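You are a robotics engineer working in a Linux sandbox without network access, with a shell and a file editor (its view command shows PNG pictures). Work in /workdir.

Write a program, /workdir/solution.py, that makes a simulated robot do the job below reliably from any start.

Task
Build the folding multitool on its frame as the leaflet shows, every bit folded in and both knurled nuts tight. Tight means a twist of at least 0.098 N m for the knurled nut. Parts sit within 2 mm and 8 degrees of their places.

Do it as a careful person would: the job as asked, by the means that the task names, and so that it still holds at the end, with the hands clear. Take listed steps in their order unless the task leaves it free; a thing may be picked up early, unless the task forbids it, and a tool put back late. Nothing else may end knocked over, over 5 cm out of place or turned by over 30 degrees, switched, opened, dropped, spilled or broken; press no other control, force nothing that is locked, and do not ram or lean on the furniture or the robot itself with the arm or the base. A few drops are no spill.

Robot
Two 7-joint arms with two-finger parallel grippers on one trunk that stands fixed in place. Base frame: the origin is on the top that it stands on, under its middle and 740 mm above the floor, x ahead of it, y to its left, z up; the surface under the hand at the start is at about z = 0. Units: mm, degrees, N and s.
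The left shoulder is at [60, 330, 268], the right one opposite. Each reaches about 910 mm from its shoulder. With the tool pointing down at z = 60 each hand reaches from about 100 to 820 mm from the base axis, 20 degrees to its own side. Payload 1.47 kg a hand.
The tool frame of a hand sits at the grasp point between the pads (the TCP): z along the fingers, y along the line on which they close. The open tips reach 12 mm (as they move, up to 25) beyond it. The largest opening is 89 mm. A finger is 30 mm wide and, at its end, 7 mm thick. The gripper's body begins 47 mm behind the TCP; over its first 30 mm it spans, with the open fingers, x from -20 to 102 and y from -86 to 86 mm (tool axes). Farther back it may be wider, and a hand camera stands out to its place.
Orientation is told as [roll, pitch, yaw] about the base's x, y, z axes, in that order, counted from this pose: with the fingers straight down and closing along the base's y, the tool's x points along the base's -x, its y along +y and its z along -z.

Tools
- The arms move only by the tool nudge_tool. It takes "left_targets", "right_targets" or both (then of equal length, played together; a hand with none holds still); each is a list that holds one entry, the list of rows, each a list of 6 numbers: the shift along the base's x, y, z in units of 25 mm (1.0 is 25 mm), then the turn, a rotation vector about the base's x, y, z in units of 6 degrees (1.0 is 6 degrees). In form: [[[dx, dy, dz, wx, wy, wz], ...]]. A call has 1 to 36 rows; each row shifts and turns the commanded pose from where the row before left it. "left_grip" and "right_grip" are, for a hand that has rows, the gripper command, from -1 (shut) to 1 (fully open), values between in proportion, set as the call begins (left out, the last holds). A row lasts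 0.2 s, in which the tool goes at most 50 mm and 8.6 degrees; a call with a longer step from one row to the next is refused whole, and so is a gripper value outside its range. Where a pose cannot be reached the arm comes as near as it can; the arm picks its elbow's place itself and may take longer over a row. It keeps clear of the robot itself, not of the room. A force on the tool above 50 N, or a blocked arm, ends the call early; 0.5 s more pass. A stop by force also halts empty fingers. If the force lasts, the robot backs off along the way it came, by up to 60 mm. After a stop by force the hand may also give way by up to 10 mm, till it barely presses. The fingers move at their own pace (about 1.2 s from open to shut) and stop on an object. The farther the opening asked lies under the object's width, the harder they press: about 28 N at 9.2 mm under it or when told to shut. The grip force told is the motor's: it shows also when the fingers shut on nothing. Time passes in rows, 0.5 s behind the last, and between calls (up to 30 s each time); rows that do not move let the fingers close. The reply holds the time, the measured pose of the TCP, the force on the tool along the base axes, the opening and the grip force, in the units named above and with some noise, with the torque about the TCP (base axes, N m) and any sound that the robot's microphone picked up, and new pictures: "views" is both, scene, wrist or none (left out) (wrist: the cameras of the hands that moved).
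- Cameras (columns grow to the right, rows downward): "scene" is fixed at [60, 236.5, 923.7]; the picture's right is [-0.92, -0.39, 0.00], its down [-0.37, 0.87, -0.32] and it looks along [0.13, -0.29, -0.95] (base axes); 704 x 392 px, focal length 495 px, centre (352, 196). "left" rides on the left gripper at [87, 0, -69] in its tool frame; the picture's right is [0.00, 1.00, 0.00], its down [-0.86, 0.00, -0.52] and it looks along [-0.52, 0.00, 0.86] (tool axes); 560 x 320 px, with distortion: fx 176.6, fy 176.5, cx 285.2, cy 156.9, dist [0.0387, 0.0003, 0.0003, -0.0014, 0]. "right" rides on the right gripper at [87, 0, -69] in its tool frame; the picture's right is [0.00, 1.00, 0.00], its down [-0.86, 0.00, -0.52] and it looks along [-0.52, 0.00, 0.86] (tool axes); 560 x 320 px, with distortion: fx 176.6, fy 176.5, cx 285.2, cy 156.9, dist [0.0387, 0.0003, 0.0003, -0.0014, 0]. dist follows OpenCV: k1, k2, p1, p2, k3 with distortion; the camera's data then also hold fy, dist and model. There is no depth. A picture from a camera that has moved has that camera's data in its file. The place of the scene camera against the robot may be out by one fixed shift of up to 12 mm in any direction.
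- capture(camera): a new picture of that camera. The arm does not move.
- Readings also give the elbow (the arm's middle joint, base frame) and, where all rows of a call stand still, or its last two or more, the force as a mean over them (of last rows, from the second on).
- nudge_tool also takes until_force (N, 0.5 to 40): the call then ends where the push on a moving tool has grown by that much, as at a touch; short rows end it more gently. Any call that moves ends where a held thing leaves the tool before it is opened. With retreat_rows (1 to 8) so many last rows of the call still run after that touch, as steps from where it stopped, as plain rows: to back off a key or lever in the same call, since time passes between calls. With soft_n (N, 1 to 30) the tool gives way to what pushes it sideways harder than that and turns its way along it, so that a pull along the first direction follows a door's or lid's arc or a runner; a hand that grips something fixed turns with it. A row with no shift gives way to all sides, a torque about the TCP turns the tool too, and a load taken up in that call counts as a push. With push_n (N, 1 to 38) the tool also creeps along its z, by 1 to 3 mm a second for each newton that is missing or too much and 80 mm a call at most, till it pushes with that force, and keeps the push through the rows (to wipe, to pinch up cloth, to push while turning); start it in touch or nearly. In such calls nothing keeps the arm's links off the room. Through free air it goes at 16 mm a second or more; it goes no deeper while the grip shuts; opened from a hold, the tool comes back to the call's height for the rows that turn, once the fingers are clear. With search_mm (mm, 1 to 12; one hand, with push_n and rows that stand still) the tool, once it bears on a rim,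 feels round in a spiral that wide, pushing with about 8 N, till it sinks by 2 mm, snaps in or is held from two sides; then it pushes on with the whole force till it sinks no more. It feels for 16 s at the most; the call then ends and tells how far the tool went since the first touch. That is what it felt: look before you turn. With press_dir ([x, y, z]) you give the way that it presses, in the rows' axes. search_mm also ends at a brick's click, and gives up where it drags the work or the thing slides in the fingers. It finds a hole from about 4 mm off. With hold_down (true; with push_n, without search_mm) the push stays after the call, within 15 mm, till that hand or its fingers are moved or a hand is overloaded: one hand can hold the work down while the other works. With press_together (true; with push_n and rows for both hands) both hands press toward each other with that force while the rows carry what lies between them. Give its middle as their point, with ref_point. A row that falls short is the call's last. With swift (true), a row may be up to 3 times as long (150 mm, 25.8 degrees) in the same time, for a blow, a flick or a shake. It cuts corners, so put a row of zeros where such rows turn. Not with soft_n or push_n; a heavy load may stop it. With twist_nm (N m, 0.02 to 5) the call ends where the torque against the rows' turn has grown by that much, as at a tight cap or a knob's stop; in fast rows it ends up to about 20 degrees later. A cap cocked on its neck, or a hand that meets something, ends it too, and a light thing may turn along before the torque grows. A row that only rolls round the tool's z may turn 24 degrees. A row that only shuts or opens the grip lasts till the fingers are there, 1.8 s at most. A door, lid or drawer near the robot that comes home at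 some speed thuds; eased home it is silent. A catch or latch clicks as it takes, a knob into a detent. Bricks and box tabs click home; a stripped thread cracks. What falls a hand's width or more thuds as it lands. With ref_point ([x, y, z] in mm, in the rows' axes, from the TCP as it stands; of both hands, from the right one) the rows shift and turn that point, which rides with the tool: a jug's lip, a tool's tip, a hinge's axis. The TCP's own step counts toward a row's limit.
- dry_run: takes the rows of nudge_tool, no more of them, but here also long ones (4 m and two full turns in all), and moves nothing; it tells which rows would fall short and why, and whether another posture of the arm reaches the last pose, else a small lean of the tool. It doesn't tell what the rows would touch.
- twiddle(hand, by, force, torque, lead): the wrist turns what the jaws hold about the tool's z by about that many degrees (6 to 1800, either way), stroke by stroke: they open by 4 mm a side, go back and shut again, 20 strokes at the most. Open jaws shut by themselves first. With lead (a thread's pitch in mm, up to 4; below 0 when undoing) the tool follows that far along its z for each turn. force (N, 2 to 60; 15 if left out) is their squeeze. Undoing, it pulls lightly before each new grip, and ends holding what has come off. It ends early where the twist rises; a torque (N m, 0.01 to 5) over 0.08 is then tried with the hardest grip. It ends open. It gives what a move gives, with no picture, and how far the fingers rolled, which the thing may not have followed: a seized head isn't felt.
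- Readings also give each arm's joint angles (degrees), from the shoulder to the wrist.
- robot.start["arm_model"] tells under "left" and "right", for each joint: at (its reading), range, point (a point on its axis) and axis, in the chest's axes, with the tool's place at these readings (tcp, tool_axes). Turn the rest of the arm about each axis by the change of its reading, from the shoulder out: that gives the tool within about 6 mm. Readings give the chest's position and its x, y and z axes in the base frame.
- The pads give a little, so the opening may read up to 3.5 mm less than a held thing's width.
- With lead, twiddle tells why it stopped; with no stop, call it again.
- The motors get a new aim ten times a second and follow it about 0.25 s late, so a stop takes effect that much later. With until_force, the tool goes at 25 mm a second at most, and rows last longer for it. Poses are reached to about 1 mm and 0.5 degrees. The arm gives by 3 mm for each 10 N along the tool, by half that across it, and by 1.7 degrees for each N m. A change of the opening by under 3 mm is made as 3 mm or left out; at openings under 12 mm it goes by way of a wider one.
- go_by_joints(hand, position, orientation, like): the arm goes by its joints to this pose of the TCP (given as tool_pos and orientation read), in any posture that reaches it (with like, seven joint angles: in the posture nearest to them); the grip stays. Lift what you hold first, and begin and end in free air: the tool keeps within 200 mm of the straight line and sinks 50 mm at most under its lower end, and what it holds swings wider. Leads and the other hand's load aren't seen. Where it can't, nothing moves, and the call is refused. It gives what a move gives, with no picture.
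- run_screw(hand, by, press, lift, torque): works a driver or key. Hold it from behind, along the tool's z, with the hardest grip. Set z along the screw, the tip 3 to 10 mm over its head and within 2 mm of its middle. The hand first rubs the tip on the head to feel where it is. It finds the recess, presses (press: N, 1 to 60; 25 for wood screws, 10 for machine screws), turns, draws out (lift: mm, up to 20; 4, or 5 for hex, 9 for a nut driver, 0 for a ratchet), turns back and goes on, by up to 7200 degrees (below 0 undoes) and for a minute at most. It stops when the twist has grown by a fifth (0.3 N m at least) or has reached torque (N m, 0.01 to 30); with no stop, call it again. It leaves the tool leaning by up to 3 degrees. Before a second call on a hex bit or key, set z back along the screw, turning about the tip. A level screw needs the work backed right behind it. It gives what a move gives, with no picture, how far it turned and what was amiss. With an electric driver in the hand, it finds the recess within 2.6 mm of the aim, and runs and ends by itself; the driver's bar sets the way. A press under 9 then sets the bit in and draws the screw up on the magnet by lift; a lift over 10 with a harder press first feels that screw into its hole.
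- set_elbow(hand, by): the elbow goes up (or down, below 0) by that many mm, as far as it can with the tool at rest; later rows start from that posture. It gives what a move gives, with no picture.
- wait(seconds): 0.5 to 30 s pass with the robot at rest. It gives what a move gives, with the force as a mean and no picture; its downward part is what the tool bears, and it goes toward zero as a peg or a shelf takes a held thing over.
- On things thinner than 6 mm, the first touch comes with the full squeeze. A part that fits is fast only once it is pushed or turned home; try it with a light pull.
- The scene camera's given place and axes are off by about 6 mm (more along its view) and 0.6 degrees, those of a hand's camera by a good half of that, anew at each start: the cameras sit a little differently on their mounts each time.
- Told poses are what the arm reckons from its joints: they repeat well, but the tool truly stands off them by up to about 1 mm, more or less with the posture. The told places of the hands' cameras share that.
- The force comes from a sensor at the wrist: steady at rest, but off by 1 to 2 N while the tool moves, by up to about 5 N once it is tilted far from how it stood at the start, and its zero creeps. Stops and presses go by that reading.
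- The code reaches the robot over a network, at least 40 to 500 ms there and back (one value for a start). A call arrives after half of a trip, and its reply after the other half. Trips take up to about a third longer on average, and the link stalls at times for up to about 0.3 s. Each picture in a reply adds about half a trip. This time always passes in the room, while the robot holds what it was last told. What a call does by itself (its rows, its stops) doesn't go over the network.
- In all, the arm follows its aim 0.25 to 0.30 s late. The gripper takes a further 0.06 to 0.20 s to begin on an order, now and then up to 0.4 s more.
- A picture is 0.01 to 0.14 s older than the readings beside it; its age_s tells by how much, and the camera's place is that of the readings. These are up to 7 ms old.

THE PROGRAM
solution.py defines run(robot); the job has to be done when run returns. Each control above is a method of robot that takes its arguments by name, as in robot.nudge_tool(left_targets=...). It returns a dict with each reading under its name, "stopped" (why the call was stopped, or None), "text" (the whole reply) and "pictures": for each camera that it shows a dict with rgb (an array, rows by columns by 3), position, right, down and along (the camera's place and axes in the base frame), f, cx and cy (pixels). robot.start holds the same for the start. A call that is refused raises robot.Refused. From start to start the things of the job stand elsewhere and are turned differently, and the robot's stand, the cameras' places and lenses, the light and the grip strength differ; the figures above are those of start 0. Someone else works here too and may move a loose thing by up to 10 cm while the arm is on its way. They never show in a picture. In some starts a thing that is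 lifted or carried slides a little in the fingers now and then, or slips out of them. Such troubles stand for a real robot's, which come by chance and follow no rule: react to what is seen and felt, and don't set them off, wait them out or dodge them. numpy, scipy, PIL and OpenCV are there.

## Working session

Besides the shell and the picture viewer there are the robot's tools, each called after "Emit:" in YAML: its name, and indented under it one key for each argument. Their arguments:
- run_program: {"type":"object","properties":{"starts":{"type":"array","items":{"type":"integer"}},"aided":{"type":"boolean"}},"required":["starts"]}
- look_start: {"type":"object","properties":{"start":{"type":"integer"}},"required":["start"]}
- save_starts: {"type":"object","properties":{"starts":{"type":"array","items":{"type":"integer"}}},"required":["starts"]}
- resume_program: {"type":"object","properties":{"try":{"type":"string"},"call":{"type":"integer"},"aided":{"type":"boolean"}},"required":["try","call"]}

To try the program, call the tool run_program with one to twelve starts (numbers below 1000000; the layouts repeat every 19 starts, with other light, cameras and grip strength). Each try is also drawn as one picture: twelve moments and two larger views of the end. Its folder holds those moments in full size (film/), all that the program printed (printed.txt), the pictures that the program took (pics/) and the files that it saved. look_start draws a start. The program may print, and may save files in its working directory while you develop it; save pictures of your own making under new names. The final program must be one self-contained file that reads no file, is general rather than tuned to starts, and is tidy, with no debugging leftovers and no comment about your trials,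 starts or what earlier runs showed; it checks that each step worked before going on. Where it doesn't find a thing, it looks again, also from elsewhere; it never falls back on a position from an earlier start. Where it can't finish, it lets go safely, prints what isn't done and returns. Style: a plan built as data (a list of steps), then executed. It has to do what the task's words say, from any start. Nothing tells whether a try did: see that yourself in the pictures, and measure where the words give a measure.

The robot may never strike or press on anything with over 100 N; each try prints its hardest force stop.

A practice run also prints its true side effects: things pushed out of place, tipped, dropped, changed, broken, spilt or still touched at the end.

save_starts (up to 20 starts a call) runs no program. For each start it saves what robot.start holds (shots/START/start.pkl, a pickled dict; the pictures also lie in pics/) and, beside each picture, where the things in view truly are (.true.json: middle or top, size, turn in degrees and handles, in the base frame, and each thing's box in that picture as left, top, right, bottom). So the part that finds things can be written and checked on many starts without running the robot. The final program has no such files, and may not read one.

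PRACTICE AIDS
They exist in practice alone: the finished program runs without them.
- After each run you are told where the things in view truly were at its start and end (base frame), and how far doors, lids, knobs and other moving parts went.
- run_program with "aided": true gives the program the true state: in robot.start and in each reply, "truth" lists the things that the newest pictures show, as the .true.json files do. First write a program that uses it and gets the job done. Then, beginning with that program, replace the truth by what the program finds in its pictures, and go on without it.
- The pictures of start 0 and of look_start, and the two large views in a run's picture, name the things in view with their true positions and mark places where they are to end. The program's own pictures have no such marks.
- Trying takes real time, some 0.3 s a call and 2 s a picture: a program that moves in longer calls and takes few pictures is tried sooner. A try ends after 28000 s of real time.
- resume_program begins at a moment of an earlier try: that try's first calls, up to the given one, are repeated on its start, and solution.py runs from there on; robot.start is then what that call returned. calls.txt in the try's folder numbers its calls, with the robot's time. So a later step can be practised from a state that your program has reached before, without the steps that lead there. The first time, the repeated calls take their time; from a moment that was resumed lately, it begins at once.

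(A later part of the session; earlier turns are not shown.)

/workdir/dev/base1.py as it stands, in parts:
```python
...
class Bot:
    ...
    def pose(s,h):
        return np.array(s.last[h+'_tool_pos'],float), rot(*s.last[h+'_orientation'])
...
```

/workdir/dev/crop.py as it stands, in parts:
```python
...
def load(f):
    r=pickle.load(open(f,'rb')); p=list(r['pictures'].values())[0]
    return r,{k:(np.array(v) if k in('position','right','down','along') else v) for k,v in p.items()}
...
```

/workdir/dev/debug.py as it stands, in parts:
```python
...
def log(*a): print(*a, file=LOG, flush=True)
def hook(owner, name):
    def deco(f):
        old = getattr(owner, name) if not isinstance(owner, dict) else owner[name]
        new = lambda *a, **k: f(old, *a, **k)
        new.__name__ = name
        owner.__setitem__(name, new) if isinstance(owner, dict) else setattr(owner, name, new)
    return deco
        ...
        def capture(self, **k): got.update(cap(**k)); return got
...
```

```bash
cd /workdir && cat dev/t_yaw3.py; python3 dev/t_yaw3.py '059*'; cat dev/build.sh
```

```text
import sys,glob,pickle,re
for d in sorted(sum((glob.glob('/workdir/runs/'+p) for p in sys.argv[1:]),[])):
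    ph=None; P={}
    for l in open(d+'/log.txt'):
        if l.startswith('== thread plate'): ph='pre'
        if l.startswith('== start_nut 1'): ph='plate'
        if l.startswith('== start_nut -1'): ph='nutL'
        if l.startswith('== tighten -1'): ph='nutR'
        if l.startswith('  view') and ph:
            n=int(l.split()[1]); T=pickle.load(open(f'{d}/v{n:03d}.pkl','rb'))['truth']
            y={t['name'][0]:round((t['yaw']+180)%180-90) for t in T if 'bit' in t['name']}
            y.update({'F':round((t['yaw']+180)%180-90) for t in T if 'frame' in t['name']})
            P.setdefault(ph,{}).update(y)
    if 'nutL' in P: print(d[14:].ljust(12),' | '.join(' '.join('%3s'%P.get(p,{}).get(k,'.') for k in 'bgrpoF') for p in ('plate','nutL','nutR')))
059_start101   0   0   0   0  -1   0 |   0   0   0   0  -1   0 |   1   0   0   0  -1   0
059_start104   1   0   1   0  -1   0 |   1   0   1   0  -1   1 |   1   0   1   0  -1   0
059_start135   0   0   0   0   0   0 |   2  -6   2  -6   2   0 |   3  -6   3  -6   3   0
059_start136   1  -1   1  -1   1   0 |   1   0   1   0   1   1 |   1   0   0   0   0   0
059_start137   0   0   0   0   0   0 |   1   1   1   1   1   1 |   1  -1   0  -1   0   0
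059_start139  -2   2  -2   2  -2   0 |  -2   2  -2   2  -2   0 |  -2   2  -2   1  -2   1
059_start142   1   1   1   1   1   1 |   1   0   0   0   0   0 |   1   1   0   1   0   0
059_start143   1  -1   0  -1   .   0 |   0  -2   4  -8   .   1 |   .   .   .  -8   .   1
059_start144   0   0   0   0   0   0 |   0   0   0   0   0   0 |   1   1   0   1   0   1
059_start146   0   0   0   0   0   0 |   0   0   0   0   0   0 |   0   0   0   0   0   0
059_start148   0   0   0   0   0   1 |   0  -1   0  -1   0   0 |   0  -1   0   0   0   0
059_start39    0   0   0   0  -1   0 |  -2   1  -2   1  -2   0 |  -2   1  -2   1  -2   0
#!/bin/bash
cd /workdir; cat src/*.py > /tmp/sol.py
for f in "$@"; do cat dev/$f.py >> /tmp/sol.py; done
python3 -m py_compile /tmp/sol.py && cp /tmp/sol.py solution.py; python3 -m pyflakes /tmp/sol.py 2>/dev/null | grep -v "redefinition"
```

```bash
cd /workdir && cat dev/debug.py | head -150; cat dev/resume2.py
```

```text
# ======================= practice-only tracing
import pickle, time, traceback
LOG = open('log.txt', 'w')
np.set_printoptions(precision=2, suppress=True, linewidth=200)
STATE = {'n': 0, 'reply': {}, 'truth': [], 'calls': 0}
def log(*a): print(*a, file=LOG, flush=True)
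def hook(owner, name):
    def deco(f):
        old = getattr(owner, name) if not isinstance(owner, dict) else owner[name]
        new = lambda *a, **k: f(old, *a, **k)
        new.__name__ = name
        owner.__setitem__(name, new) if isinstance(owner, dict) else setattr(owner, name, new)
    return deco
def fr(f): return '%s y%.1f t%.1f' % (f.origin, f.yaw, f.tilt)
def true_near(name, p):
    c = [t for t in STATE['truth'] if name.split()[0] in t['name']]
    if not c: return ''
    t = min(c, key=lambda t: apart(t['centre'], p)); return 'TRUE %s y%s t%s' % (t['centre'], t['yaw'], t['tilt'])
def held_truth(h):
    c = [t for t in STATE['truth'] if h.load.kind.name.split()[0] in t['name']]
    if not c: return ''
    mid = h.load.frame.outer([26.5 * ('bit' in h.load.kind.name), 0, -h.load.shape.thick / 2])
    t = min(c, key=lambda t: apart(t['centre'], h.pose.outer(mid))); return 'TRUEDIFF %s t%s' % ((h.pose.inner(t['centre']) - mid).round(1), t['tilt'])
@hook(Job, 'feel_height')
def _(old, j, *a):
    z = old(j, *a); log('FELT', z); return z
@hook(Hand, 'read')
def _(old, h, reply, aim=None):
    st = old(h, reply, aim); n = h.name; STATE['reply'] = reply
    snd = [x for x in reply.get('text', '').split('\n') if 'sound' in x or 'hear' in x or 'rolled' in x]
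    log('   ', n[0], 't%.0f' % reply['t'], h.pose.origin.round(1), '%.1f' % h.pose.spin, h.pose.lean[:2].round(1), 'F', reply[n + '_wrist_force'], 'M', reply[n + '_moment'], 'g', h.gap, reply[n + '_grip_force'], 'E', [round(x) for x in reply[n + '_elbow']], 'J', [round(x) for x in reply[n + '_joint angles']], (st or '')[:90], *snd)
    return st
@hook(Hand, 'hindrance')
def _(old, h, *poses):
    text = old(h, *poses)
    if text: log('  NOREACH', h.name, len(poses), poses[-1].origin.round(), round(poses[-1].spin), poses[-1].lean.round(), text[:260].replace('\n', ' '))
    return text
@hook(Hand, 'look')
def _(old, h):
    cap = h.robot.capture; got = {}
    class R:
        def capture(self, **k): got.update(cap(**k)); return got
    robot, h.robot = h.robot, R()
    try: v = old(h)
    finally: h.robot = robot
    STATE['n'] += 1; v.n = STATE['n']; STATE['truth'] = got.get('truth', [])
    b = STATE['job'].bench
    pickle.dump(dict(picture=got['pictures'][h.name], told=(v.told.origin, v.told.axes), mount=h.mount, colour=h.board_colour, pose=(h.pose.origin, h.pose.spin, h.pose.lean), gap=h.gap, truth=STATE['truth'], hand=h.name,
                     holder=b.holder and (b.holder.origin, b.holder.yaw), load=h.load and (h.load.kind.name, h.load.frame.origin, h.load.frame.axes)), open('v%03d.pkl' % v.n, 'wb'))
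    log('  view', v.n)
    return v
@hook(Job, '__init__')
def _(old, j, robot): STATE['job'] = j; old(j, robot)
@hook(Job, 'calibrate_camera')
def _(old, j, h): old(j, h); log('CAL', h.name, h.mount, fr(j.bench.holder))
@hook(Bench, 'take_stock')
def _(old, b, views, kinds):
    old(b, views, kinds); log('STOCK', [(t.kind.name[:4], round(float(t.score), 2), *map(int, t.frame.origin[:2])) for t in b.loose if t.kind in kinds])
@hook(Bench, 'measure')
def _(old, b, thing, views):
    ok = old(b, thing, views); log('MEAS', thing.kind.name, thing.kind.shapes.index(thing.shape), ok, '%.2f' % thing.score, fr(thing.frame), [v.n for v in views], true_near(thing.kind.name, thing.frame.origin)); return ok
@hook(Job, 'choose_grasp')
def _(old, j, *a):
    g = old(j, *a); log('GRASP', g.hand.name, g.pose.origin, '%.0f lean %.0f' % (g.pose.spin, g.pose.lean @ heading(g.pose.spin + 90)), 'gap', g.gap, 'cost %.1f' % g.cost, g.proper); return g
@hook(Job, 'sight_post')
def _(old, j, h, side, yaw):
    p, v = old(j, h, side, yaw); log('POST', side, p, 'off', (p - j.bench.post(side))[:2], 'merit %.2f' % POST.merit(Frame.level(p, 0), [v])[0], v.n); return p, v
@hook(Job, 'lower_onto_post')
def _(old, j, h, *a):
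    p = old(j, h, *a); log('ON', h.load.kind.name, 'miss', h.pose.origin - p[0].origin); return p
@hook(Job, 'let_go')
def _(old, j, h):
    h.load and log('LETGO', h.load.kind.name, 'foot %.1f' % h.pose.carrying(h.load.frame).outer(-h.load.shape.thick * UP)[2], 'F', STATE['reply'][h.name + '_wrist_force']); old(j, h)
@hook(Job, 'check_seat')
def _(old, j, h, v):
    e = h.pose.carrying(h.load.frame); f0 = h.load.frame
    try: s = old(j, h, v)
    except Trouble: log('SEAT slid', v.n, held_truth(h)); raise
    log('SEAT', h.load.kind.name, f0.origin, 'diff', h.pose.inner(s.origin) - f0.origin, 'yaw %.1f' % e.seeing(s).yaw, 'merit %.2f' % h.load.shape.merit(s, [v])[0], v.n, held_truth(h)); return s
@hook(Hand, 'nudge')
def _(old, h, way, gap=None, **o):
    st = old(h, way, gap, **o)
    if 'push_n' in o: log('SEARCH', st, [x for x in STATE['reply']['text'].split('\n') if not x.startswith(('left_', 'right_', 'chest', 't:'))][:3])
    return st
@hook(Hand, 'ease')
def _(old, h, u):
    t = STATE['reply']['t']; old(h, u); log('EASE', (h.force - u)[:2], 'dt %.0f' % (STATE['reply']['t'] - t), 'left_mean force' in STATE['reply'])
@hook(Job, 'sight_bit')
def _(old, j, h, shape, folded):
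    s = old(j, h, shape, folded); log('SKEW %.1f' % wrap(s.yaw - folded.yaw), 't%.0f' % s.tilt, STATE['n'], true_near([c for c in BITS if BITS[c] is shape][0], s.origin)); return s
def dump_state(job, index):
    b = job.bench
    S = dict(t=STATE['reply'].get('t'), index=index, active=job.active and job.active.name,
             hands=[(h.name, h.mount, h.board_colour, (h.camera.origin, h.camera.axes), (h.aim.origin, h.aim.spin, h.aim.lean), h.gap) for h in job.hands],
             holder=b.holder and (b.holder.origin, b.holder.axes), top=b.stack_top, pegs=b.pegs, missing={k.name: n for k, n in b.missing.items()},
             nuts={s: (h.name, p) for s, (h, p) in job.nuts.items()}, middle=job.middle and (job.middle[0].name, job.middle[1].origin, job.middle[1].spin),
             loose=[(t.kind.name, t.frame.origin, t.frame.axes, t.score, t.kind.shapes.index(t.shape)) for t in b.loose])
    pickle.dump(S, open('state%02d.pkl' % index, 'wb'))
@hook(globals(), 'carry_out')
def _(old, job, step):
    STATE['index'] = STATE.get('index', -1) + 1; dump_state(job, STATE['index']); return old(job, step)
@hook(globals(), 'attempt')
def _(old, job, action, *a):
    log('==', action.__name__, *a)
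    t = old(job, action, *a)
    if t is not None: log('TROUBLE', t)
    return t
@hook(globals(), 'run')
def _(old, robot):
    try: old(robot)
    except Exception: log(traceback.format_exc()); print(traceback.format_exc()[-700:])
@hook(Hand, 'unwind_shoulder')
def _(old, h):
    a = list(h.joints); old(h); log('UNWIND', h.name, np.round(a), np.round(h.joints))
def bits_truth(T): return ' '.join('%s%d' % (t['name'][0], round((t['yaw'] + 180) % 180 - 90)) for t in T if 'bit' in t['name'])
@hook(globals(), 'protrusion')
def _(old, *a):
    p = old(*a); log('PROT %.2f' % p, a[2], STATE['n'], bits_truth(STATE['truth'])); return p
@hook(Hand, 'way_up')
def _(old, h):
    w = old(h)
    if apart(w[-1].origin, h.aloft(h.aim).origin) > 1 or w[-1].origin[2] < h.aloft(h.aim).origin[2] - 1.1: log('VEER', [p.origin.round() for p in w])
    return w
@hook(Job, 'sees_on_post')
def _(old, j, hand, shape, side, top):
    r = old(j, hand, shape, side, top); log('SEES', r, shape is SPACER, STATE['n']); return r
@hook(Job, 'feel_width')
def _(old, *a):
    r = old(*a); log('WIDTH', r); return r
import sys,pickle,base64,subprocess
# usage: resume2.py RUN:INDEX[:TIME] ... [-- exp]
args=sys.argv[1:]; extra=args[args.index('--')+1:] if '--' in args else []; args=args[:args.index('--')] if '--' in args else args
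A=[]
for a in args:
    run,index,*t=a.split(':'); S=pickle.load(open(f'/workdir/runs/{run}/state{int(index):02d}.pkl','rb')); t=float(t[0]) if t else S['t']
    calls=[l.split() for l in open(f'/workdir/runs/{run}/calls.txt') if l[0].isdigit()]
    n=min(calls,key=lambda c:abs(float(c[1])-t)+0.01*(c[3] in('dry_run','capture'))); S['t']=float(n[1]); A.append(S); print(run,'call',n[:5])
s=open('/workdir/dev/resume.py').read(); body=s[s.index('def restore'):s.index('""")')].replace('{{','{').replace('}}','}')
body=body.replace("    STATE['index'] = SAVED['index'] - 1\n","    STATE['index'] = SAVED['index'] - 1\n    reply = robot.wait(seconds=0.5)\n    for h in job.hands: h.read(reply)\n    if SAVED.get('act'): job.active = next(h for h in job.hands if h.name == SAVED['act'])\n")
body=body.replace("    job = restore(robot)\n","    global SAVED\n    SAVED = min(ALL, key=lambda S: abs(S['t'] - robot.start['t']))\n    job = restore(robot)\n    job.active = min(job.hands, key=lambda h: apart(h.pose.origin, (350, 400 * h.side, 0)) < 10)\n")
open('/workdir/dev/resumed.py','w').write(f"\nimport base64\nALL = pickle.loads(base64.b64decode({base64.b64encode(pickle.dumps(A))!r}))\n"+body)
subprocess.run(['/workdir/dev/build.sh','debug','resumed',*extra])
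```

```bash
cd /workdir && awk '/== thread plate/{f=1} f' runs/059_start135/log.txt | cut -c1-200 | grep -v "^  *move\|dry" | head -150
```

```text
== thread plate 0 5
GRASP right [ 405.14 -114.28   15.5 ] -90 lean 0 gap 27 cost 2.7 True
    r t781 [ 404.8 -175.5   76.5] -90.1 [0.  0.1] F [-0.3, 0.0, -0.2] M [-0.01, -0.07, 0.0] g 27.4 0.0 E [83, -318, 565] J [21, -5, 3, 146, 0, 39, -66] 
    r t782 [ 404.7 -175.    76.4] -90.1 [0.  0.1] F [-0.3, 0.1, -0.2] M [-0.02, -0.08, 0.0] g 27.4 0.0 E [83, -318, 565] J [21, -5, 3, 146, 0, 39, -66] 
  view 72
    r t784 [ 404.7 -113.4   76.2] -90.0 [-0.1  0.1] F [-0.2, -0.1, -0.5] M [0.01, -0.06, 0.0] g 27.4 0.0 E [104, -302, 561] J [25, 0, 7, 140, 0, 40, -58] 
    r t785 [ 404.8 -113.8   76.3] -90.0 [-0.   0.1] F [-0.2, -0.1, -0.4] M [0.01, -0.05, 0.0] g 27.4 0.1 E [104, -302, 561] J [25, 0, 7, 140, 0, 40, -58] 
  view 73
MEAS plate 0 True 1.60 [ 404.91 -114.52   25.  ] y90.0 t0.0 [72, 73] TRUE [405.0, -115.0, 23.0] y-90.0 t0
GRASP right [ 404.91 -114.52   20.5 ] -90 lean 0 gap 27 cost -0.3 True
    r t789 [ 404.8 -113.8   76.3] -90.0 [-0.   0.1] F [-0.1, 0.0, -0.4] M [0.0, -0.04, 0.0] g 27.4 0.0 E [104, -302, 561] J [25, 0, 7, 140, 0, 40, -58] 
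    r t790 [ 404.8 -113.8   76.3] -90.0 [-0.   0.1] F [-0.2, 0.0, -0.4] M [-0.01, -0.05, 0.0] g 27.4 0.1 E [104, -302, 561] J [25, 0, 7, 140, 0, 40, -58] 
    r t793 [ 404.7 -114.6   31.4] -90.0 [-0.   0.1] F [0.1, 0.2, -0.2] M [-0.03, -0.03, -0.01] g 27.4 0.1 E [133, -289, 554] J [25, 6, 7, 142, -1, 32, -57] 
    r t795 [ 404.8 -114.5   25.7] -90.0 [-0.   0.1] F [-0.3, -0.1, -0.1] M [0.01, -0.08, 0.01] g 27.4 0.1 E [138, -287, 552] J [25, 7, 7, 142, -2, 31, -57] 
    r t797 [ 404.5 -114.8   20.4] -90.0 [-0.   0.1] F [-0.2, 0.1, -0.3] M [-0.02, -0.06, 0.01] g 27.4 0.1 E [141, -285, 551] J [25, 8, 7, 142, -2, 30, -57] 
    r t798 [ 404.5 -114.7   20.4] -90.0 [-0.   0.1] F [0.0, 0.0, -0.4] M [-0.01, -0.04, 0.02] g 15.8 28.5 E [141, -285, 551] J [25, 8, 7, 142, -2, 30, -57] 
    r t799 [ 404.6 -115.1   23.5] -90.1 [0.  0.1] F [-0.2, -0.1, -0.4] M [0.01, -0.07, 0.0] g 15.8 27.9 E [139, -286, 552] J [25, 8, 7, 142, -2, 30, -57] 
    r t800 [ 404.7 -114.8   29.4] -90.1 [0.  0.1] F [-0.2, 0.1, -0.4] M [-0.01, -0.06, 0.0] g 15.8 28.0 E [135, -288, 553] J [25, 7, 7, 142, -2, 32, -57] 
    r t802 [ 404.7 -114.9   75.5] -90.1 [0.  0.1] F [-0.2, 0.1, -0.4] M [-0.01, -0.07, 0.01] g 15.8 27.9 E [104, -302, 561] J [24, 0, 8, 140, 0, 40, -58] 
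    r t804 [309.4  -4.3  76.1] -90.0 [-0.   0.1] F [-0.2, 0.2, -0.3] M [-0.03, -0.06, 0.0] g 15.8 27.6 E [94, -287, 561] J [34, 0, 18, 140, 0, 40, -37] 
    r t805 [309.6  -4.6  76.1] -90.1 [0.  0.1] F [0.0, 0.1, -0.3] M [-0.02, -0.03, 0.0] g 15.8 27.6 E [94, -287, 561] J [34, 0, 18, 140, 0, 40, -37] 
  view 74
POST 1 [309.26  82.71  65.  ] off [-0.55  0.48] merit 0.93 74
SEAT plate [-0.18  0.    4.6 ] diff [-1.5  0.2 -0. ] yaw 0.3 merit 0.50 74 TRUEDIFF [-0.4  0.4  0.3] t0
    r t807 [310.4 -79.1  75.6] -90.1 [0.  0.1] F [-0.2, -0.1, -0.5] M [0.0, -0.06, 0.0] g 15.8 28.2 E [54, -319, 565] J [31, -10, 14, 151, 4, 39, -48] 
    r t808 [310.4 -78.7  75.6] -90.1 [0.  0.1] F [-0.2, 0.0, -0.5] M [-0.01, -0.05, 0.0] g 15.8 27.6 E [54, -319, 565] J [31, -10, 14, 151, 4, 39, -48] 
  view 75
POST -1 [309.92   9.11  65.  ] off [-0.09  0.88] merit 0.89 75
SEAT plate [-0.18  0.    4.6 ] diff [-1.54  0.18 -0.  ] yaw 0.3 merit 0.60 75 TRUEDIFF [-0.5 -0.4 -0.2] t0
    r t811 [309.7  45.7  75.5] -89.6 [ 0.3 -0.3] F [-0.1, 0.0, -0.5] M [0.0, -0.03, 0.0] g 15.8 28.3 E [120, -264, 552] J [36, 8, 20, 131, -4, 41, -31] 
    r t812 [309.9  45.4  70.1] -89.7 [ 0.2 -0.2] F [-0.1, 0.1, -0.5] M [0.0, -0.04, 0.0] g 15.8 27.9 E [123, -262, 551] J [36, 8, 20, 132, -4, 40, -31] 
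    r t814 [310.   45.5  70.3] -89.7 [ 0.3 -0.2] F [-0.2, 0.0, -0.5] M [0.0, -0.06, 0.0] g 15.8 28.5 E [123, -262, 551] J [36, 8, 20, 132, -4, 40, -31] 
    r t815 [310.2  45.5  66.6] -89.2 [-0.1  0.1] F [-0.3, 0.0, -0.4] M [-0.01, -0.06, 0.01] g 15.8 27.8 E [126, -259, 550] J [36, 9, 20, 131, -5, 41, -31] 
    r t817 [310.   45.4  67. ] -89.7 [-0.1  0.1] F [-0.3, -0.1, -0.3] M [0.01, -0.07, 0.01] g 15.8 28.1 E [126, -260, 550] J [36, 9, 20, 131, -5, 41, -30] 
    r t819 [309.2  46.1  66.6] -89.2 [ 0.2 -0.2] F [-0.4, -0.1, -0.6] M [0.01, -0.09, 0.0] g 15.8 28.0 E [125, -260, 550] J [36, 9, 20, 132, -5, 40, -31] 
    r t821 [309.1  46.   66.5] -89.7 [ 0.2 -0.2] F [-0.3, 0.0, -0.5] M [-0.01, -0.08, 0.0] g 15.8 28.1 E [125, -260, 550] J [36, 9, 20, 132, -5, 40, -30] 
    r t823 [310.2  46.2  66.8] -89.6 [-0.2  0.2] F [-0.3, 0.2, -0.4] M [-0.02, -0.07, 0.01] g 15.8 27.9 E [127, -259, 549] J [36, 9, 20, 131, -5, 41, -30] 
    r t825 [309.9  46.1  64.8] -89.6 [-0.1  0.2] F [-0.4, -0.1, 0.4] M [0.03, -0.07, 0.01] g 15.8 28.0 E [127, -258, 549] J [36, 10, 20, 131, -5, 40, -30] stopped in row 7 (right hand): the force on t
    r t827 [310.1  46.3  64.8] -89.6 [-0.1  0.2] F [-0.1, -0.1, 0.2] M [0.02, -0.03, 0.01] g 15.8 28.1 E [128, -258, 549] J [36, 10, 20, 131, -5, 40, -30] stopped in row 5 (right hand): the force on t
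    r t833 [309.1  44.5  54.2] -89.9 [ 0.3 -0.2] F [0.0, 0.0, 1.1] M [0.03, -0.06, 0.01] g 15.8 28.0 E [131, -256, 548] J [36, 10, 20, 132, -6, 38, -30] stopped in row 2 (right hand): it sank and bear
SEARCH stopped in row 2 (right hand): it sank and bears again, or is held from two sides; the commanded pose is now the measured one ["right joints allow a turn about the tool's z of: [210.0, -150.0]"
ON plate miss [ -0.5  -1.2 -10.2]
    r t834 [309.1  44.6  54.2] -89.9 [ 0.3 -0.2] F [0.0, 0.0, 0.4] M [0.01, -0.05, 0.01] g 15.8 28.0 E [131, -256, 548] J [36, 10, 20, 132, -6, 38, -29] 
    r t836 [309.1  44.6  54.2] -89.9 [ 0.3 -0.2] F [0.0, 0.0, -0.1] M [0.0, -0.04, 0.01] g 15.8 27.8 E [131, -256, 548] J [36, 10, 20, 132, -6, 38, -29] 
EASE [ 0.07 -0.02] dt 2 True
LETGO plate foot 54.8 F [0.0, 0.0, -0.1]
    r t837 [309.1  44.5  54.2] -89.9 [ 0.3 -0.2] F [-0.3, 0.1, -0.4] M [-0.01, -0.07, 0.0] g 24.1 0.1 E [131, -256, 548] J [36, 10, 20, 132, -6, 38, -29] 
    r t838 [309.   44.5  60.8] -89.9 [ 0.3 -0.3] F [-0.3, 0.0, -0.5] M [0.0, -0.07, 0.0] g 24.1 0.0 E [127, -259, 549] J [36, 9, 21, 132, -5, 39, -30] 
    r t839 [309.3  44.7  76.2] -89.9 [ 0.3 -0.3] F [-0.3, 0.2, -0.4] M [-0.03, -0.06, 0.0] g 24.1 0.1 E [119, -265, 552] J [36, 7, 21, 132, -4, 41, -31] 
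== check_fitted plate 0 5
== check_bits
    r t841 [316.7 -19.8  75.8] -89.9 [-0.1  0.1] F [0.0, 0.2, -0.3] M [-0.03, -0.03, 0.0] g 24.1 0.1 E [90, -292, 562] J [32, -1, 19, 141, 0, 40, -40] 
    r t842 [316.6 -19.4  75.7] -89.9 [-0.1  0.1] F [-0.2, 0.2, -0.4] M [-0.03, -0.04, 0.0] g 24.1 0.0 E [90, -292, 562] J [32, -1, 19, 141, 0, 40, -40] 
  view 76
PROT 0.17 -1 76 b0 g0 r0 p0 o0
    r t843 [303.7 -20.   75.7] -89.9 [-0.1  0.1] F [-0.1, 0.1, -0.4] M [-0.02, -0.04, 0.0] g 24.1 0.0 E [82, -295, 563] J [32, -2, 20, 143, 1, 40, -39] 
    r t844 [303.3 -19.   75.9] -89.9 [-0.1  0.1] F [-0.1, 0.0, 0.0] M [0.01, -0.04, 0.0] g 24.1 0.0 E [82, -295, 563] J [32, -2, 20, 143, 1, 40, -39] 
  view 77
PROT 0.70 1 77 b0 g0 r0 p0 o0
== start_nut 1
GRASP right [204.72 -31.     9.8 ] -90 lean 0 gap 27 cost 16.1 False
    r t847 [ 205.  -118.7   75.4] -89.9 [ 0.  -0.1] F [-0.1, 0.1, -0.5] M [-0.02, -0.03, 0.0] g 26.6 0.1 E [-41, -394, 541] J [40, -33, 18, 169, 14, 44, -45] 
    r t848 [ 205.2 -118.5   75.5] -89.9 [ 0.  -0.1] F [-0.2, 0.1, -0.2] M [0.0, -0.05, 0.0] g 26.6 0.1 E [-41, -394, 541] J [40, -33, 18, 168, 14, 44, -45] 
  view 78
    r t850 [204.8 -30.4  75.6] -89.9 [ 0.  -0.1] F [-0.1, 0.0, -0.4] M [-0.01, -0.04, 0.0] g 26.6 0.1 E [20, -332, 563] J [39, -15, 26, 155, 10, 40, -34] 
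    r t851 [204.8 -30.9  76.6] -89.9 [ 0.  -0.1] F [-0.4, -0.1, -0.3] M [0.01, -0.07, -0.01] g 26.6 0.0 E [19, -333, 563] J [39, -16, 26, 155, 11, 40, -34] 
  view 79
MEAS nut 0 True 1.85 [205.11 -30.77  19.5 ] y0.0 t0.0 [78, 79] TRUE [205.0, -31.0, 14.0] y86.0 t0
GRASP right [205.11 -30.77  10.5 ] -90 lean 0 gap 27 cost -0.5 True
    r t855 [204.8 -30.9  76.5] -89.9 [ 0.  -0.1] F [-0.3, -0.1, -0.5] M [0.0, -0.07, -0.01] g 26.6 0.0 E [20, -333, 563] J [39, -16, 26, 155, 11, 40, -34] 
    r t856 [204.8 -30.9  76.5] -89.9 [ 0.  -0.1] F [-0.3, -0.2, -0.3] M [0.02, -0.06, 0.0] g 26.6 0.0 E [20, -333, 563] J [39, -16, 26, 155, 11, 40, -34] 
    r t859 [205.  -31.3  26.3] -89.8 [ 0.  -0.1] F [-0.2, 0.1, -0.2] M [-0.02, -0.05, 0.01] g 26.6 0.0 E [59, -300, 564] J [37, -6, 28, 157, 6, 28, -30] 
    r t861 [205.3 -30.7  20.7] -89.9 [ 0.1 -0.1] F [-0.3, 0.0, -0.4] M [0.01, -0.06, 0.0] g 26.6 0.1 E [65, -295, 564] J [37, -4, 28, 157, 4, 27, -29] 
    r t864 [205.3 -30.5   9.6] -89.9 [ 0.  -0.1] F [-0.3, -0.4, 2.0] M [-0.05, -0.09, -0.02] g 27.4 0.1 E [76, -287, 562] J [36, -2, 28, 157, 2, 24, -27] 
    r t865 [205.3 -30.5   9.7] -89.9 [ 0.  -0.2] F [-0.2, -0.1, 0.5] M [0.01, -0.06, 0.01] g 15.5 27.9 E [76, -287, 562] J [36, -2, 28, 157, 1, 24, -27] 
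    r t866 [205.3 -30.5  11.8] -89.9 [ 0.  -0.1] F [-0.3, 0.0, -0.6] M [0.0, -0.06, 0.0] g 15.5 27.9 E [74, -289, 563] J [36, -2, 28, 157, 2, 25, -27] 
    r t868 [205.3 -30.3  18.5] -89.9 [ 0.  -0.2] F [-0.3, -0.1, -0.6] M [0.02, -0.07, 0.0] g 15.5 27.9 E [67, -294, 563] J [36, -4, 28, 157, 4, 26, -29] 
    r t869 [205.4 -31.2  77. ] -89.9 [ 0.  -0.2] F [-0.2, 0.1, -0.6] M [-0.01, -0.07, -0.01] g 15.5 27.7 E [19, -333, 563] J [39, -16, 26, 155, 11, 40, -34] 
    r t871 [310.7  -5.   75.7] -89.9 [-0.1 -0. ] F [-0.4, -0.1, -0.5] M [0.0, -0.09, 0.0] g 15.5 27.9 E [94, -287, 561] J [31, 0, 22, 140, 0, 40, -38] 
    r t872 [310.5  -5.   75.8] -89.9 [-0.1  0.1] F [-0.3, 0.0, -0.4] M [-0.02, -0.07, 0.0] g 15.5 27.8 E [94, -287, 561] J [31, 0, 22, 140, 0, 40, -38] 
  view 80
POST 1 [310.2   83.32  65.  ] off [0.4  1.09] merit 0.78 80
SEAT nut [0.27 0.   9.8 ] diff [-0.67  0.15  0.  ] yaw -0.0 merit 0.42 80 TRUEDIFF [ 0.7  0.5 -0.4] t0
    r t874 [310.3  83.1  76. ] -89.9 [-0.1  0.1] F [-0.1, 0.0, -0.3] M [-0.01, -0.05, -0.01] g 15.5 27.8 E [142, -245, 541] J [36, 14, 24, 124, -8, 44, -26] 
    r t876 [310.6  83.5  71.7] -89.9 [-0.1 -0. ] F [-0.5, 0.0, -0.5] M [-0.01, -0.1, -0.01] g 15.5 27.3 E [144, -243, 540] J [36, 14, 23, 124, -8, 43, -25] 
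    r t877 [310.6  83.4  71.8] -89.9 [-0.1 -0. ] F [-0.3, 0.2, -0.3] M [-0.03, -0.07, 0.0] g 15.5 27.6 E [144, -243, 540] J [36, 14, 23, 124, -8, 43, -25] 
    r t879 [310.5  83.6  68.6] -89.9 [0. 0.] F [-0.2, 0.0, -0.4] M [0.0, -0.05, -0.01] g 15.5 27.5 E [145, -242, 539] J [36, 15, 23, 124, -8, 43, -25] 
    r t881 [310.5  83.9  64.7] -89.9 [-0.1 -0. ] F [-0.5, 0.1, 0.3] M [-0.03, -0.08, 0.01] g 15.1 28.1 E [147, -241, 538] J [36, 15, 23, 124, -9, 42, -25] stopped in row 7 (right hand): the force on t
    r t882 [310.5  84.   64.6] -89.9 [-0.1 -0. ] F [-0.9, -0.4, 2.2] M [-0.07, -0.08, 0.01] g 15.1 27.6 E [147, -240, 538] J [36, 15, 23, 124, -9, 42, -25] 
ON nut miss [ 0.3   0.37 -1.1 ]
    r t912 [310.2  82.8  64.1] -270.1 [0.3 0.3] F [-0.4, 0.0, -0.5] M [0.0, -0.08, 0.01] g 24.1 0.0 E [127, -229, 540] J [54, 14, 4, 124, -1, 42, 149]  fingers rolled: 540.0
    r t913 [310.1  82.8  64.8] -270.1 [0.3 0.3] F [-0.4, -0.1, -0.4] M [0.02, -0.09, 0.0] g 24.1 0.0 E [127, -230, 540] J [54, 14, 4, 124, -1, 42, 149] 
    r t914 [310.1  82.8  64.7] -270.1 [0.3 0.3] F [-0.4, 0.1, -0.4] M [-0.01, -0.08, 0.0] g 32.0 0.0 E [127, -230, 540] J [54, 14, 4, 124, -1, 42, 149] 
    r t916 [310.1  82.9  70.4] -270.1 [0.3 0.3] F [-0.4, 0.0, -0.4] M [0.0, -0.09, -0.01] g 32.0 0.0 E [125, -232, 542] J [54, 13, 4, 124, -1, 43, 149] 
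    r t917 [310.   82.3  76.5] -270.1 [0.2 0.3] F [-0.4, -0.2, -0.6] M [0.03, -0.09, 0.0] g 32.0 0.1 E [123, -235, 543] J [54, 12, 4, 124, -1, 44, 149] 
    r t918 [309.9  83.7  76.3] -270.1 [-0.1  0. ] F [-0.2, -0.1, -0.1] M [0.02, -0.06, 0.01] g 0.0 18.6 E [123, -234, 543] J [55, 13, 4, 124, -1, 44, 150] 
    r t919 [309.7  83.5  76.2] -270.1 [-0.1  0. ] F [-0.2, 0.0, -0.3] M [0.0, -0.06, 0.0] g 0.0 21.3 E [123, -234, 543] J [55, 13, 4, 124, -1, 44, 150] 
    r t921 [310.3  83.9  73.1] -270.1 [-0.1 -0.1] F [-0.5, -0.6, 1.9] M [-0.02, -0.07, 0.01] g 0.0 22.5 E [124, -232, 542] J [55, 13, 4, 124, -2, 43, 150] 
    r t922 [309.9  83.4  73.1] -270.1 [-0.1  0. ] F [-0.4, -0.6, 1.8] M [-0.01, -0.05, 0.0] g 0.0 22.1 E [124, -233, 542] J [55, 13, 4, 124, -2, 43, 150] 
    r t924 [309.9  83.6  73.2] -270.1 [-0.1  0. ] F [-0.3, -0.2, 0.3] M [0.0, -0.05, 0.0] g 0.0 21.9 E [124, -233, 542] J [55, 13, 4, 124, -2, 43, 150] stopped in row 4 (right hand): the force on the 
    r t926 [309.5  83.1  79.2] -270.1 [-0.1  0. ] F [-0.3, 0.1, -0.4] M [-0.01, -0.08, -0.01] g 0.0 21.2 E [122, -236, 543] J [55, 12, 4, 124, -1, 44, 150] 
    r t926 [309.4  83.   79. ] -270.1 [-0.1  0. ] F [-0.2, 0.1, -0.4] M [-0.01, -0.06, -0.01] g 0.0 22.0 E [122, -236, 543] J [55, 12, 4, 124, -1, 44, 150] 
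FELT 73.20003838178516
== tighten 1
    r t930 [310.1  82.8  77.5] -183.6 [-0.2  0. ] F [-0.3, 0.1, -0.5] M [-0.01, -0.08, 0.0] g 25.9 0.0 E [132, -240, 543] J [45, 13, 14, 124, -5, 44, 66] 
    r t933 [310.2  82.9  76.7] -89.6 [-0.3  0.1] F [-0.3, 0.0, -0.4] M [0.0, -0.07, 0.0] g 25.9 0.1 E [144, -246, 541] J [34, 14, 26, 124, -9, 44, -25] 
    r t934 [310.1  82.9  76.7] -89.7 [-0.3  0.1] F [-0.1, 0.0, -0.6] M [0.0, -0.05, 0.01] g 25.9 0.0 E [144, -246, 541] J [34, 14, 26, 124, -9, 44, -25] 
    r t936 [310.3  82.8  73. ] -89.7 [-0.3  0.1] F [-0.1, -0.1, -0.3] M [0.02, -0.05, 0.0] g 25.9 0.0 E [146, -245, 540] J [34, 14, 26, 124, -9, 44, -25] 
    r t938 [310.   83.8  72.3] -89.7 [ 0.1 -0.2] F [-0.4, -0.1, -0.4] M [0.02, -0.08, 0.0] g 25.9 0.0 E [145, -245, 540] J [34, 14, 26, 124, -9, 43, -25] 
    r t940 [310.3  83.5  72.6] -90.2 [0.4 0.2] F [-0.4, 0.2, -0.5] M [-0.02, -0.09, 0.0] g 25.9 0.1 E [145, -246, 541] J [34, 14, 26, 124, -8, 43, -25] 
    r t942 [310.3  83.6  61.2] -90.2 [0.4 0.2] F [-0.3, -0.1, -0.4] M [0.02, -0.07, 0.0] g 25.9 0.1 E [151, -242, 538] J [34, 16, 25, 125, -9, 41, -24] 
    r t944 [310.5  83.4  61.4] -90.2 [-0.  -0.2] F [-0.3, -0.1, -0.4] M [0.02, -0.07, 0.0] g 25.9 0.1 E [150, -242, 538] J [34, 16, 25, 124, -10, 42, -24] 
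    r t974 [310.5  82.8  60.1] -270.1 [ 0.3 -0. ] F [-0.2, 0.0, -0.5] M [0.0, -0.07, 0.0] g 24.1 0.2 E [128, -228, 539] J [54, 14, 4, 125, -1, 41, 150]  fingers rolled: 540.0
    r t976 [309.9  83.1  61.9] -270.1 [-0.4  0. ] F [-0.4, -0.1, -0.5] M [0.01, -0.09, 0.0] g 24.1 0.0 E [128, -227, 539] J [55, 14, 4, 124, -2, 42, 150] 
    r t1014 [309.7  82.8  61.4] -270.1 [ 0.1 -0. ] F [-0.4, 0.0, -0.5] M [0.0, -0.1, 0.0] g 24.1 0.0 E [129, -229, 539] J [53, 14, 6, 125, -2, 41, 150]  fingers rolled: 540.0
    r t1015 [309.7  82.8  61.5] -270.1 [ 0.1 -0. ] F [-0.5, -0.1, -0.5] M [0.01, -0.11, 0.0] g 24.1 0.1 E [129, -229, 539] J [53, 14, 6, 125, -2, 41, 150] 
    r t1063 [309.4  83.1  59.8] -210.6 [ 0.  -0.1] F [0.0, 0.0, -0.5] M [0.01, -0.03, 0.0] g 24.1 0.0 E [137, -234, 539] J [46, 15, 14, 125, -5, 41, 94] the twist at the wrist rose to the torque asked
    r t1064 [310.3  82.3  60.6] -210.6 [ 0.  -0.1] F [-0.2, 0.1, -0.5] M [0.0, -0.05, 0.0] g 24.1 0.0 E [137, -234, 539] J [45, 14, 14, 125, -5, 41, 93] 
    r t1077 [310.4  82.1  60.4] -244.7 [-0.  -0.2] F [-0.3, 0.0, -0.3] M [-0.01, -0.07, 0.0] g 24.5 0.1 E [133, -231, 539] J [50, 14, 9, 125, -4, 41, 126] the twist at the wrist rose to the torque ask
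    r t1078 [309.5  83.1  60.7] -244.7 [-0.  -0.2] F [-0.3, 0.1, -0.3] M [-0.02, -0.07, 0.0] g 24.5 0.0 E [133, -231, 539] J [50, 14, 9, 125, -4, 41, 126] 
    r t1091 [309.3  83.6  60.5] -248.6 [ 0.  -0.3] F [-0.3, 0.2, -0.4] M [-0.03, -0.07, 0.01] g 24.5 0.0 E [132, -231, 539] J [50, 14, 9, 125, -4, 41, 130] the twist at the wrist rose to the torque as
    r t1092 [309.3  83.3  61.5] -248.6 [ 0.  -0.3] F [-0.2, 0.1, -0.5] M [-0.01, -0.05, 0.0] g 24.5 0.0 E [132, -231, 539] J [50, 14, 9, 125, -4, 41, 130] 
    r t1093 [309.3  83.3  61.4] -248.6 [ 0.  -0.3] F [-0.1, 0.2, -0.5] M [-0.03, -0.04, 0.0] g 32.4 0.1 E [132, -231, 539] J [50, 14, 9, 125, -4, 41, 130] 
    r t1094 [309.5  83.3  68. ] -248.6 [ 0.  -0.3] F [-0.1, -0.1, -0.6] M [0.01, -0.04, 0.0] g 32.4 0.0 E [129, -234, 541] J [50, 13, 9, 124, -4, 42, 130] 
    r t1096 [309.7  83.2  76.2] -248.7 [ 0.  -0.3] F [-0.4, -0.1, -0.5] M [0.01, -0.08, 0.0] g 32.4 0.1 E [127, -237, 543] J [50, 12, 9, 124, -3, 43, 130] 
    r t1097 [309.7  83.2  76.1] -248.6 [ 0.  -0.3] F [-0.3, -0.1, -0.5] M [0.01, -0.07, 0.0] g 0.0 15.2 E [127, -237, 543] J [50, 12, 9, 124, -3, 43, 130] 
    r t1098 [309.7  83.2  76.1] -248.6 [ 0.  -0.3] F [-0.2, 0.0, -0.6] M [-0.02, -0.06, 0.0] g 0.0 21.1 E [127, -237, 543] J [50, 12, 9, 124, -3, 43, 130] 
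    r t1099 [310.9  83.   72.5] -248.6 [ 0.  -0.3] F [-0.3, -0.1, -0.4] M [0.01, -0.07, 0.01] g 0.0 20.8 E [128, -236, 542] J [50, 13, 9, 124, -3, 43, 130] 
    r t1101 [309.6  83.   72.5] -248.7 [0.  0.4] F [-0.2, 0.1, -0.3] M [-0.02, -0.05, 0.0] g 0.0 20.8 E [129, -235, 542] J [50, 13, 9, 124, -2, 43, 129] 
    r t1104 [309.6  83.1  69.5] -248.6 [0.  0.4] F [-0.5, -0.1, 0.2] M [0.01, -0.06, 0.01] g 0.0 22.1 E [130, -234, 541] J [50, 14, 9, 124, -3, 43, 129] stopped in row 7 (right hand): the force on the
    r t1105 [308.7  83.   76. ] -248.6 [0.  0.4] F [-0.4, 0.2, -0.5] M [-0.02, -0.08, 0.0] g 0.0 20.4 E [128, -237, 542] J [50, 13, 9, 124, -2, 44, 129] 
    r t1106 [309.   82.7  75.8] -248.7 [0.  0.4] F [-0.3, 0.2, -0.4] M [-0.03, -0.08, 0.0] g 0.0 21.3 E [128, -237, 542] J [50, 13, 9, 124, -2, 44, 129] 
FELT 69.5007676295064
== start_nut -1
GRASP right [463.37  44.65   9.8 ] -60 lean 0 gap 27 cost 18.8 False
    r t1110 [400.8  40.   75.8] -154.3 [0.1 0.3] F [-0.4, 0.0, -0.5] M [0.0, -0.09, 0.01] g 26.6 0.1 E [165, -249, 535] J [31, 16, 17, 119, -6, 45, 26] 
    r t1113 [491.9  -3.9  75.6] -59.9 [-0.2  0.1] F [-0.2, 0.2, -0.5] M [-0.03, -0.06, 0.01] g 26.6 0.1 E [217, -272, 514] J [12, 25, 28, 109, -15, 50, -73] 
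    r t1114 [491.8  -3.8  75.7] -60.0 [-0.2  0.1] F [-0.3, 0.2, -0.5] M [-0.03, -0.08, 0.01] g 26.6 0.1 E [217, -272, 514] J [12, 25, 28, 109, -15, 50, -73] 
  view 81
    r t1116 [462.7  45.   75.2] -59.9 [-0.1  0.2] F [-0.1, -0.1, -0.6] M [0.02, -0.05, 0.01] g 26.6 0.1 E [218, -254, 509] J [17, 27, 29, 107, -16, 50, -66] 
    r t1117 [462.8  44.8  75.3] -59.9 [-0.1  0.2] F [-0.2, -0.1, -0.6] M [0.01, -0.06, 0.01] g 26.6 0.1 E [218, -255, 509] J [17, 27, 29, 107, -16, 50, -66] 
  view 82
MEAS nut 0 True 1.83 [461.14  45.56  19.5 ] y0.0 t0.0 [81, 82] TRUE [461.0, 45.0, 14.0] y-85.0 t0
GRASP right [461.14  45.56  10.5 ] -60 lean 0 gap 27 cost 2.2 True
    r t1120 [461.5  46.2  76.4] -59.9 [-0.1  0.2] F [-0.2, 0.0, -0.4] M [0.0, -0.06, 0.0] g 26.6 0.2 E [217, -254, 509] J [18, 27, 29, 107, -16, 51, -66] 
    r t1121 [461.5  46.2  76.4] -59.9 [-0.1  0.2] F [-0.2, -0.1, -0.2] M [0.01, -0.06, 0.0] g 26.6 0.0 E [217, -254, 509] J [18, 27, 29, 107, -16, 51, -66] 
    r t1124 [460.7  45.7  25.8] -59.8 [ 0.3 -0.1] F [-0.1, 0.2, -0.4] M [-0.04, -0.04, 0.01] g 26.6 0.1 E [235, -245, 493] J [19, 32, 26, 109, -20, 44, -64] 
    r t1125 [461.   45.7  20. ] -59.8 [ 0.3 -0.1] F [-0.2, -0.3, -0.5] M [0.04, -0.05, 0.01] g 26.6 0.0 E [238, -244, 491] J [19, 32, 26, 109, -20, 43, -64] 
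    r t1128 [461.4  45.8  10.7] -59.9 [ 0.3 -0.1] F [-0.2, 0.0, -0.5] M [0.0, -0.07, 0.01] g 26.6 0.0 E [241, -242, 487] J [19, 33, 26, 109, -20, 42, -63] 
    r t1130 [461.4  45.8  10.7] -59.9 [ 0.3 -0.1] F [0.0, -0.1, -0.5] M [0.01, -0.05, 0.01] g 15.5 27.9 E [241, -242, 487] J [19, 33, 26, 109, -20, 42, -63] 
```

```bash
cd /workdir && cat dev/resume.py | cut -c1-220 | head -50; grep -n "^== " runs/059_start135/log.txt | tail -12; ls runs/059_start135/state*.pkl | tail -3; for s in 143 39 139 142 137; do echo $s; grep "^== \|TROUBLE" runs/059_start$s/log.txt | grep -v "recover" | awk '{n+=($1=="=="); if($0~/start_nut 1/) print n-1, $0}'; done; python3 - <<'E'
import pickle
T=pickle.load(open('/workdir/runs/059_start135/v082.pkl','rb'))['truth']
for t in T: print({k:v for k,v in t.items() if k not in('box',)})
E
```

```text
import sys,pickle,base64,subprocess
run,index=sys.argv[1],int(sys.argv[2]); f=f'/workdir/runs/{run}/state{index:02d}.pkl'
S=pickle.load(open(f,'rb'))
calls=[l.split() for l in open(f'/workdir/runs/{run}/calls.txt') if l[0].isdigit()]
n=min(calls,key=lambda c:abs(float(c[1])-S['t'])+0.01*(c[3] in('dry_run','capture')))
open('/workdir/dev/resumed.py','w').write(f"""
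import base64
SAVED = pickle.loads(base64.b64decode({base64.b64encode(pickle.dumps(S))!r}))
def restore(robot):
    job = Job.__new__(Job); job.robot, job.bench, job.hands = robot, Bench(), []; STATE['job'] = job; b = job.bench
    for name, mount, colour, cam, aim, gap in SAVED['hands']:
        h = Hand.__new__(Hand); h.robot, h.name, h.side, h.mount, h.board_colour, h.load = robot, name, 1 if name == 'left' else -1, mount, colour, None
        h.camera, h.aim, h.pose, h.gap, h.readings, h.on_aim = Frame(*cam), Pose(*aim), Pose(*aim), gap, 1, True; h.joints = [0] * 7; h.force = np.zeros(3); job.hands.append(h)
    job.planned, job.failed, job.bad_places = None, [], []
    job.active = next((h for h in job.hands if h.name == SAVED['active']), None)
    b.holder, b.stack_top, b.pegs = Frame(*SAVED['holder']), SAVED['top'], SAVED['pegs']
    b.missing = {{KINDS[k]: n for k, n in SAVED['missing'].items()}}
    b.loose = [Thing(KINDS[k], Frame(o, a), s, KINDS[k].shapes[i]) for k, o, a, s, i in SAVED['loose']]
    job.nuts = {{s: (next(h for h in job.hands if h.name == n), p) for s, (n, p) in SAVED.get('nuts', {{}}).items()}}
    m = SAVED.get('middle'); job.middle = m and (next(h for h in job.hands if h.name == m[0]), Pose(m[1], m[2]))
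    STATE['index'] = SAVED['index'] - 1
    return job
def run(robot):
    job = restore(robot)
    try:
        for step in make_plan()[SAVED['index']:]:
            if carry_out(job, step): print('FAILED', step.words); break
    except Exception: log(traceback.format_exc()); print(traceback.format_exc()[-500:])
""")
subprocess.run(['/workdir/dev/build.sh','debug','resumed',*sys.argv[3:]]); print('call',n)
570:== thread spacer -1 4
613:== check_fitted spacer -1 4
619:== fold_in
635:== thread plate 0 5
684:== check_fitted plate 0 5
685:== check_bits
694:== start_nut 1
738:== tighten 1
768:== start_nut -1
811:== tighten -1
840:== check_bits
849:== withdraw
runs/059_start135/state34.pkl
runs/059_start135/state35.pkl
runs/059_start135/state36.pkl
143
31 == start_nut 1
39
35 == start_nut 1
36 == start_nut 1
139
31 == start_nut 1
142
32 == start_nut 1
137
34 == start_nut 1
{'name': 'blue hex bit', 'centre': [311.0, 55.0, 32.0], 'size': [67.0, 14.0, 5.0], 'yaw': -88.0, 'tilt': 0, 'foot_top_z': [29.0, 34.0]}
{'name': 'brass spacer', 'centre': [310.0, 82.0, 37.0], 'size': [12.0, 12.0, 5.0], 'yaw': -88.0, 'tilt': 0, 'foot_top_z': [34.0, 39.0]}
{'name': 'green star bit', 'centre': [313.0, 35.0, 37.0], 'size': [67.0, 14.0, 5.0], 'yaw': 84.0, 'tilt': 0, 'foot_top_z': [34.0, 39.0]}
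{'name': 'brass spacer', 'centre': [310.0, 82.0, 47.0], 'size': [12.0, 12.0, 5.0], 'yaw': -88.0, 'tilt': 0, 'foot_top_z': [44.0, 50.0]}
{'name': 'red hex bit', 'centre': [311.0, 55.0, 42.0], 'size': [67.0, 14.0, 5.0], 'yaw': -88.0, 'tilt': 0, 'foot_top_z': [39.0, 44.0]}
{'name': 'brass spacer', 'centre': [311.0, 8.0, 52.0], 'size': [12.0, 12.0, 5.0], 'yaw': -98.0, 'tilt': 0, 'foot_top_z': [50.0, 55.0]}
{'name': 'purple cross bit', 'centre': [313.0, 35.0, 47.0], 'size': [67.0, 14.0, 5.0], 'yaw': 84.0, 'tilt': 0, 'foot_top_z': [44.0, 50.0]}
{'name': 'brass spacer', 'centre': [311.0, 8.0, 31.0], 'size': [12.0, 12.0, 5.0], 'yaw': -90.0, 'tilt': 0, 'foot_top_z': [29.0, 34.0]}
{'name': 'orange hex bit', 'centre': [311.0, 55.0, 52.0], 'size': [67.0, 14.0, 5.0], 'yaw': -88.0, 'tilt': 0, 'foot_top_z': [50.0, 55.0]}
{'name': 'brass spacer', 'centre': [311.0, 8.0, 42.0], 'size': [12.0, 12.0, 5.0], 'yaw': -96.0, 'tilt': 0, 'foot_top_z': [39.0, 44.0]}
{'name': 'black side plate', 'centre': [310.0, 45.0, 57.0], 'size': [90.0, 16.0, 4.0], 'yaw': -90.0, 'tilt': 0, 'foot_top_z': [55.0, 59.0]}
{'name': 'knurled nut', 'centre': [461.0, 45.0, 14.0], 'size': [16.0, 16.0, 10.0], 'yaw': -85.0, 'tilt': 0, 'foot_top_z': [9.0, 20.0]}
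{'name': 'knurled nut', 'centre': [310.0, 82.0, 64.0], 'size': [16.0, 16.0, 10.0], 'yaw': 68.0, 'tilt': 0, 'foot_top_z': [59.0, 69.0]}
{'name': 'multitool leaflet', 'centre': [597.0, 56.0, 133.0], 'size': [420.0, 193.0, 265.0], 'yaw': -90.0, 'tilt': 0, 'foot_top_z': [0.0, 265.0]}
{'name': 'multitool job board', 'centre': [335.0, 45.0, 14.0], 'size': [560.0, 270.0, 29.0], 'yaw': -90.0, 'tilt': 0, 'foot_top_z': [0.0, 29.0]}
{'name': 'multitool frame', 'centre': [310.0, 45.0, 45.0], 'size': [90.0, 16.0, 40.0], 'yaw': -90.0, 'tilt': 0, 'foot_top_z': [25.0, 65.0]}
```

```bash
cd /workdir && cat > dev/exp20.py <<'E'


def stack_truth(robot, name):
    T = robot.capture(camera=name).get('truth', [])
    def one(t):
        return '%s%d' % (t['name'][0] if 'bit' in t['name'] else t['name'].split()[-1][0].upper(), round((t['yaw'] + 180) % 180 - 90))
    bits = sorted((t for t in T if 'bit' in t['name']), key=lambda t: t['centre'][2])
    rest = [t for t in T if 'frame' in t['name'] or 'plate' in t['name']]
    sp = sorted((t for t in T if 'spacer' in t['name']), key=lambda t: t['centre'][2])
    return ' '.join(one(t) for t in bits) + ' | ' + ' '.join('%s%s' % (one(t), t['centre'][:2]) for t in rest) + ' | ' + ' '.join('%d' % t['yaw'] for t in sp)
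@hook(Hand, 'twiddle')
def _(old, h, *a):
    log('STACK before', a, stack_truth(h.robot, h.name)); r = old(h, *a); log('STACK after ', a, stack_truth(h.robot, h.name)); return r
@hook(Job, 'nut_height')
def _(old, j, side):
    h = j.nuts[side][0]
    r = old(j, side); log('STACK felt', stack_truth(h.robot, h.name)); return r
@hook(Job, 'pinch')
def _(old, j, h, pose):
    r = old(j, h, pose); log('STACK pinch', r, pose.lean.round(), stack_truth(h.robot, h.name)); return r
E
python3 dev/resume2.py 059_start135:31 -- exp20
```

```text
059_start135 call ['698', '844.5', 's', 'nudge_tool']
```

Emit:
resume_program:
  try: "059_start135"
  call: 698
  aided: true

```text
start 135: the program ran to its end; ended at 1398 s after 206 calls; force stops 0; side effects: none; picture: runs/060_start135/film.png
truly, at the start (base frame, mm): blue hex bit middle [355.0, 264.0, 24.0], turned -90.0 degrees; brass spacer middle [245.0, -65.0, 24.0], turned -90.0 degrees; green star bit middle [300.0, 164.0, 24.0], turned -90.0 degrees; brass spacer middle [245.0, -110.0, 24.0], turned -90.0 degrees; red hex bit middle [245.0, 263.0, 24.0], turned -90.0 degrees; brass spacer middle [245.0, -155.0, 24.0], turned -90.0 degrees; purple cross bit middle [410.0, 164.0, 24.0], turned -90.0 degrees; brass spacer middle [293.0, -65.0, 24.0], turned -90.0 degrees; orange hex bit middle [300.0, 264.0, 24.0], turned -90.0 degrees; brass spacer middle [293.0, -110.0, 24.0], turned -90.0 degrees; black side plate middle [405.0, -115.0, 23.0], turned -90.0 degrees; knurled nut middle [461.0, 45.0, 14.0], turned -85.0 degrees; knurled nut middle [205.0, -31.0, 14.0], turned 86.0 degrees; multitool frame middle [310.0, 45.0, 45.0], turned -90.0 degrees; multitool leaflet middle [597.0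, 56.0, 133.0], turned -90.0 degrees; multitool job board middle [335.0, 45.0, 14.0], turned -90.0 degrees
truly, at the end (base frame, mm): blue hex bit middle [310.0, 56.0, 32.0], turned -89.0 degrees; brass spacer middle [310.0, 83.0, 37.0], turned -89.0 degrees; green star bit middle [310.0, 35.0, 37.0], turned 90.0 degrees; brass spacer middle [310.0, 82.0, 47.0], turned -89.0 degrees; red hex bit middle [310.0, 56.0, 42.0], turned -89.0 degrees; brass spacer middle [310.0, 9.0, 52.0], turned -93.0 degrees; purple cross bit middle [310.0, 35.0, 47.0], turned 90.0 degrees; brass spacer middle [310.0, 8.0, 32.0], turned -90.0 degrees; orange hex bit middle [310.0, 56.0, 52.0], turned -89.0 degrees; brass spacer middle [310.0, 8.0, 42.0], turned -90.0 degrees; black side plate middle [310.0, 46.0, 57.0], turned -89.0 degrees; knurled nut middle [310.0, 8.0, 64.0], turned -127.0 degrees; multitool frame middle [310.0, 45.0, 45.0], turned -90.0 degrees; multitool job board middle [335.0, 45.0, 14.0], turned -90.0 degrees; multitool leaflet middle [597.0, 56.0, 133.0], turned -90.0 degrees
```

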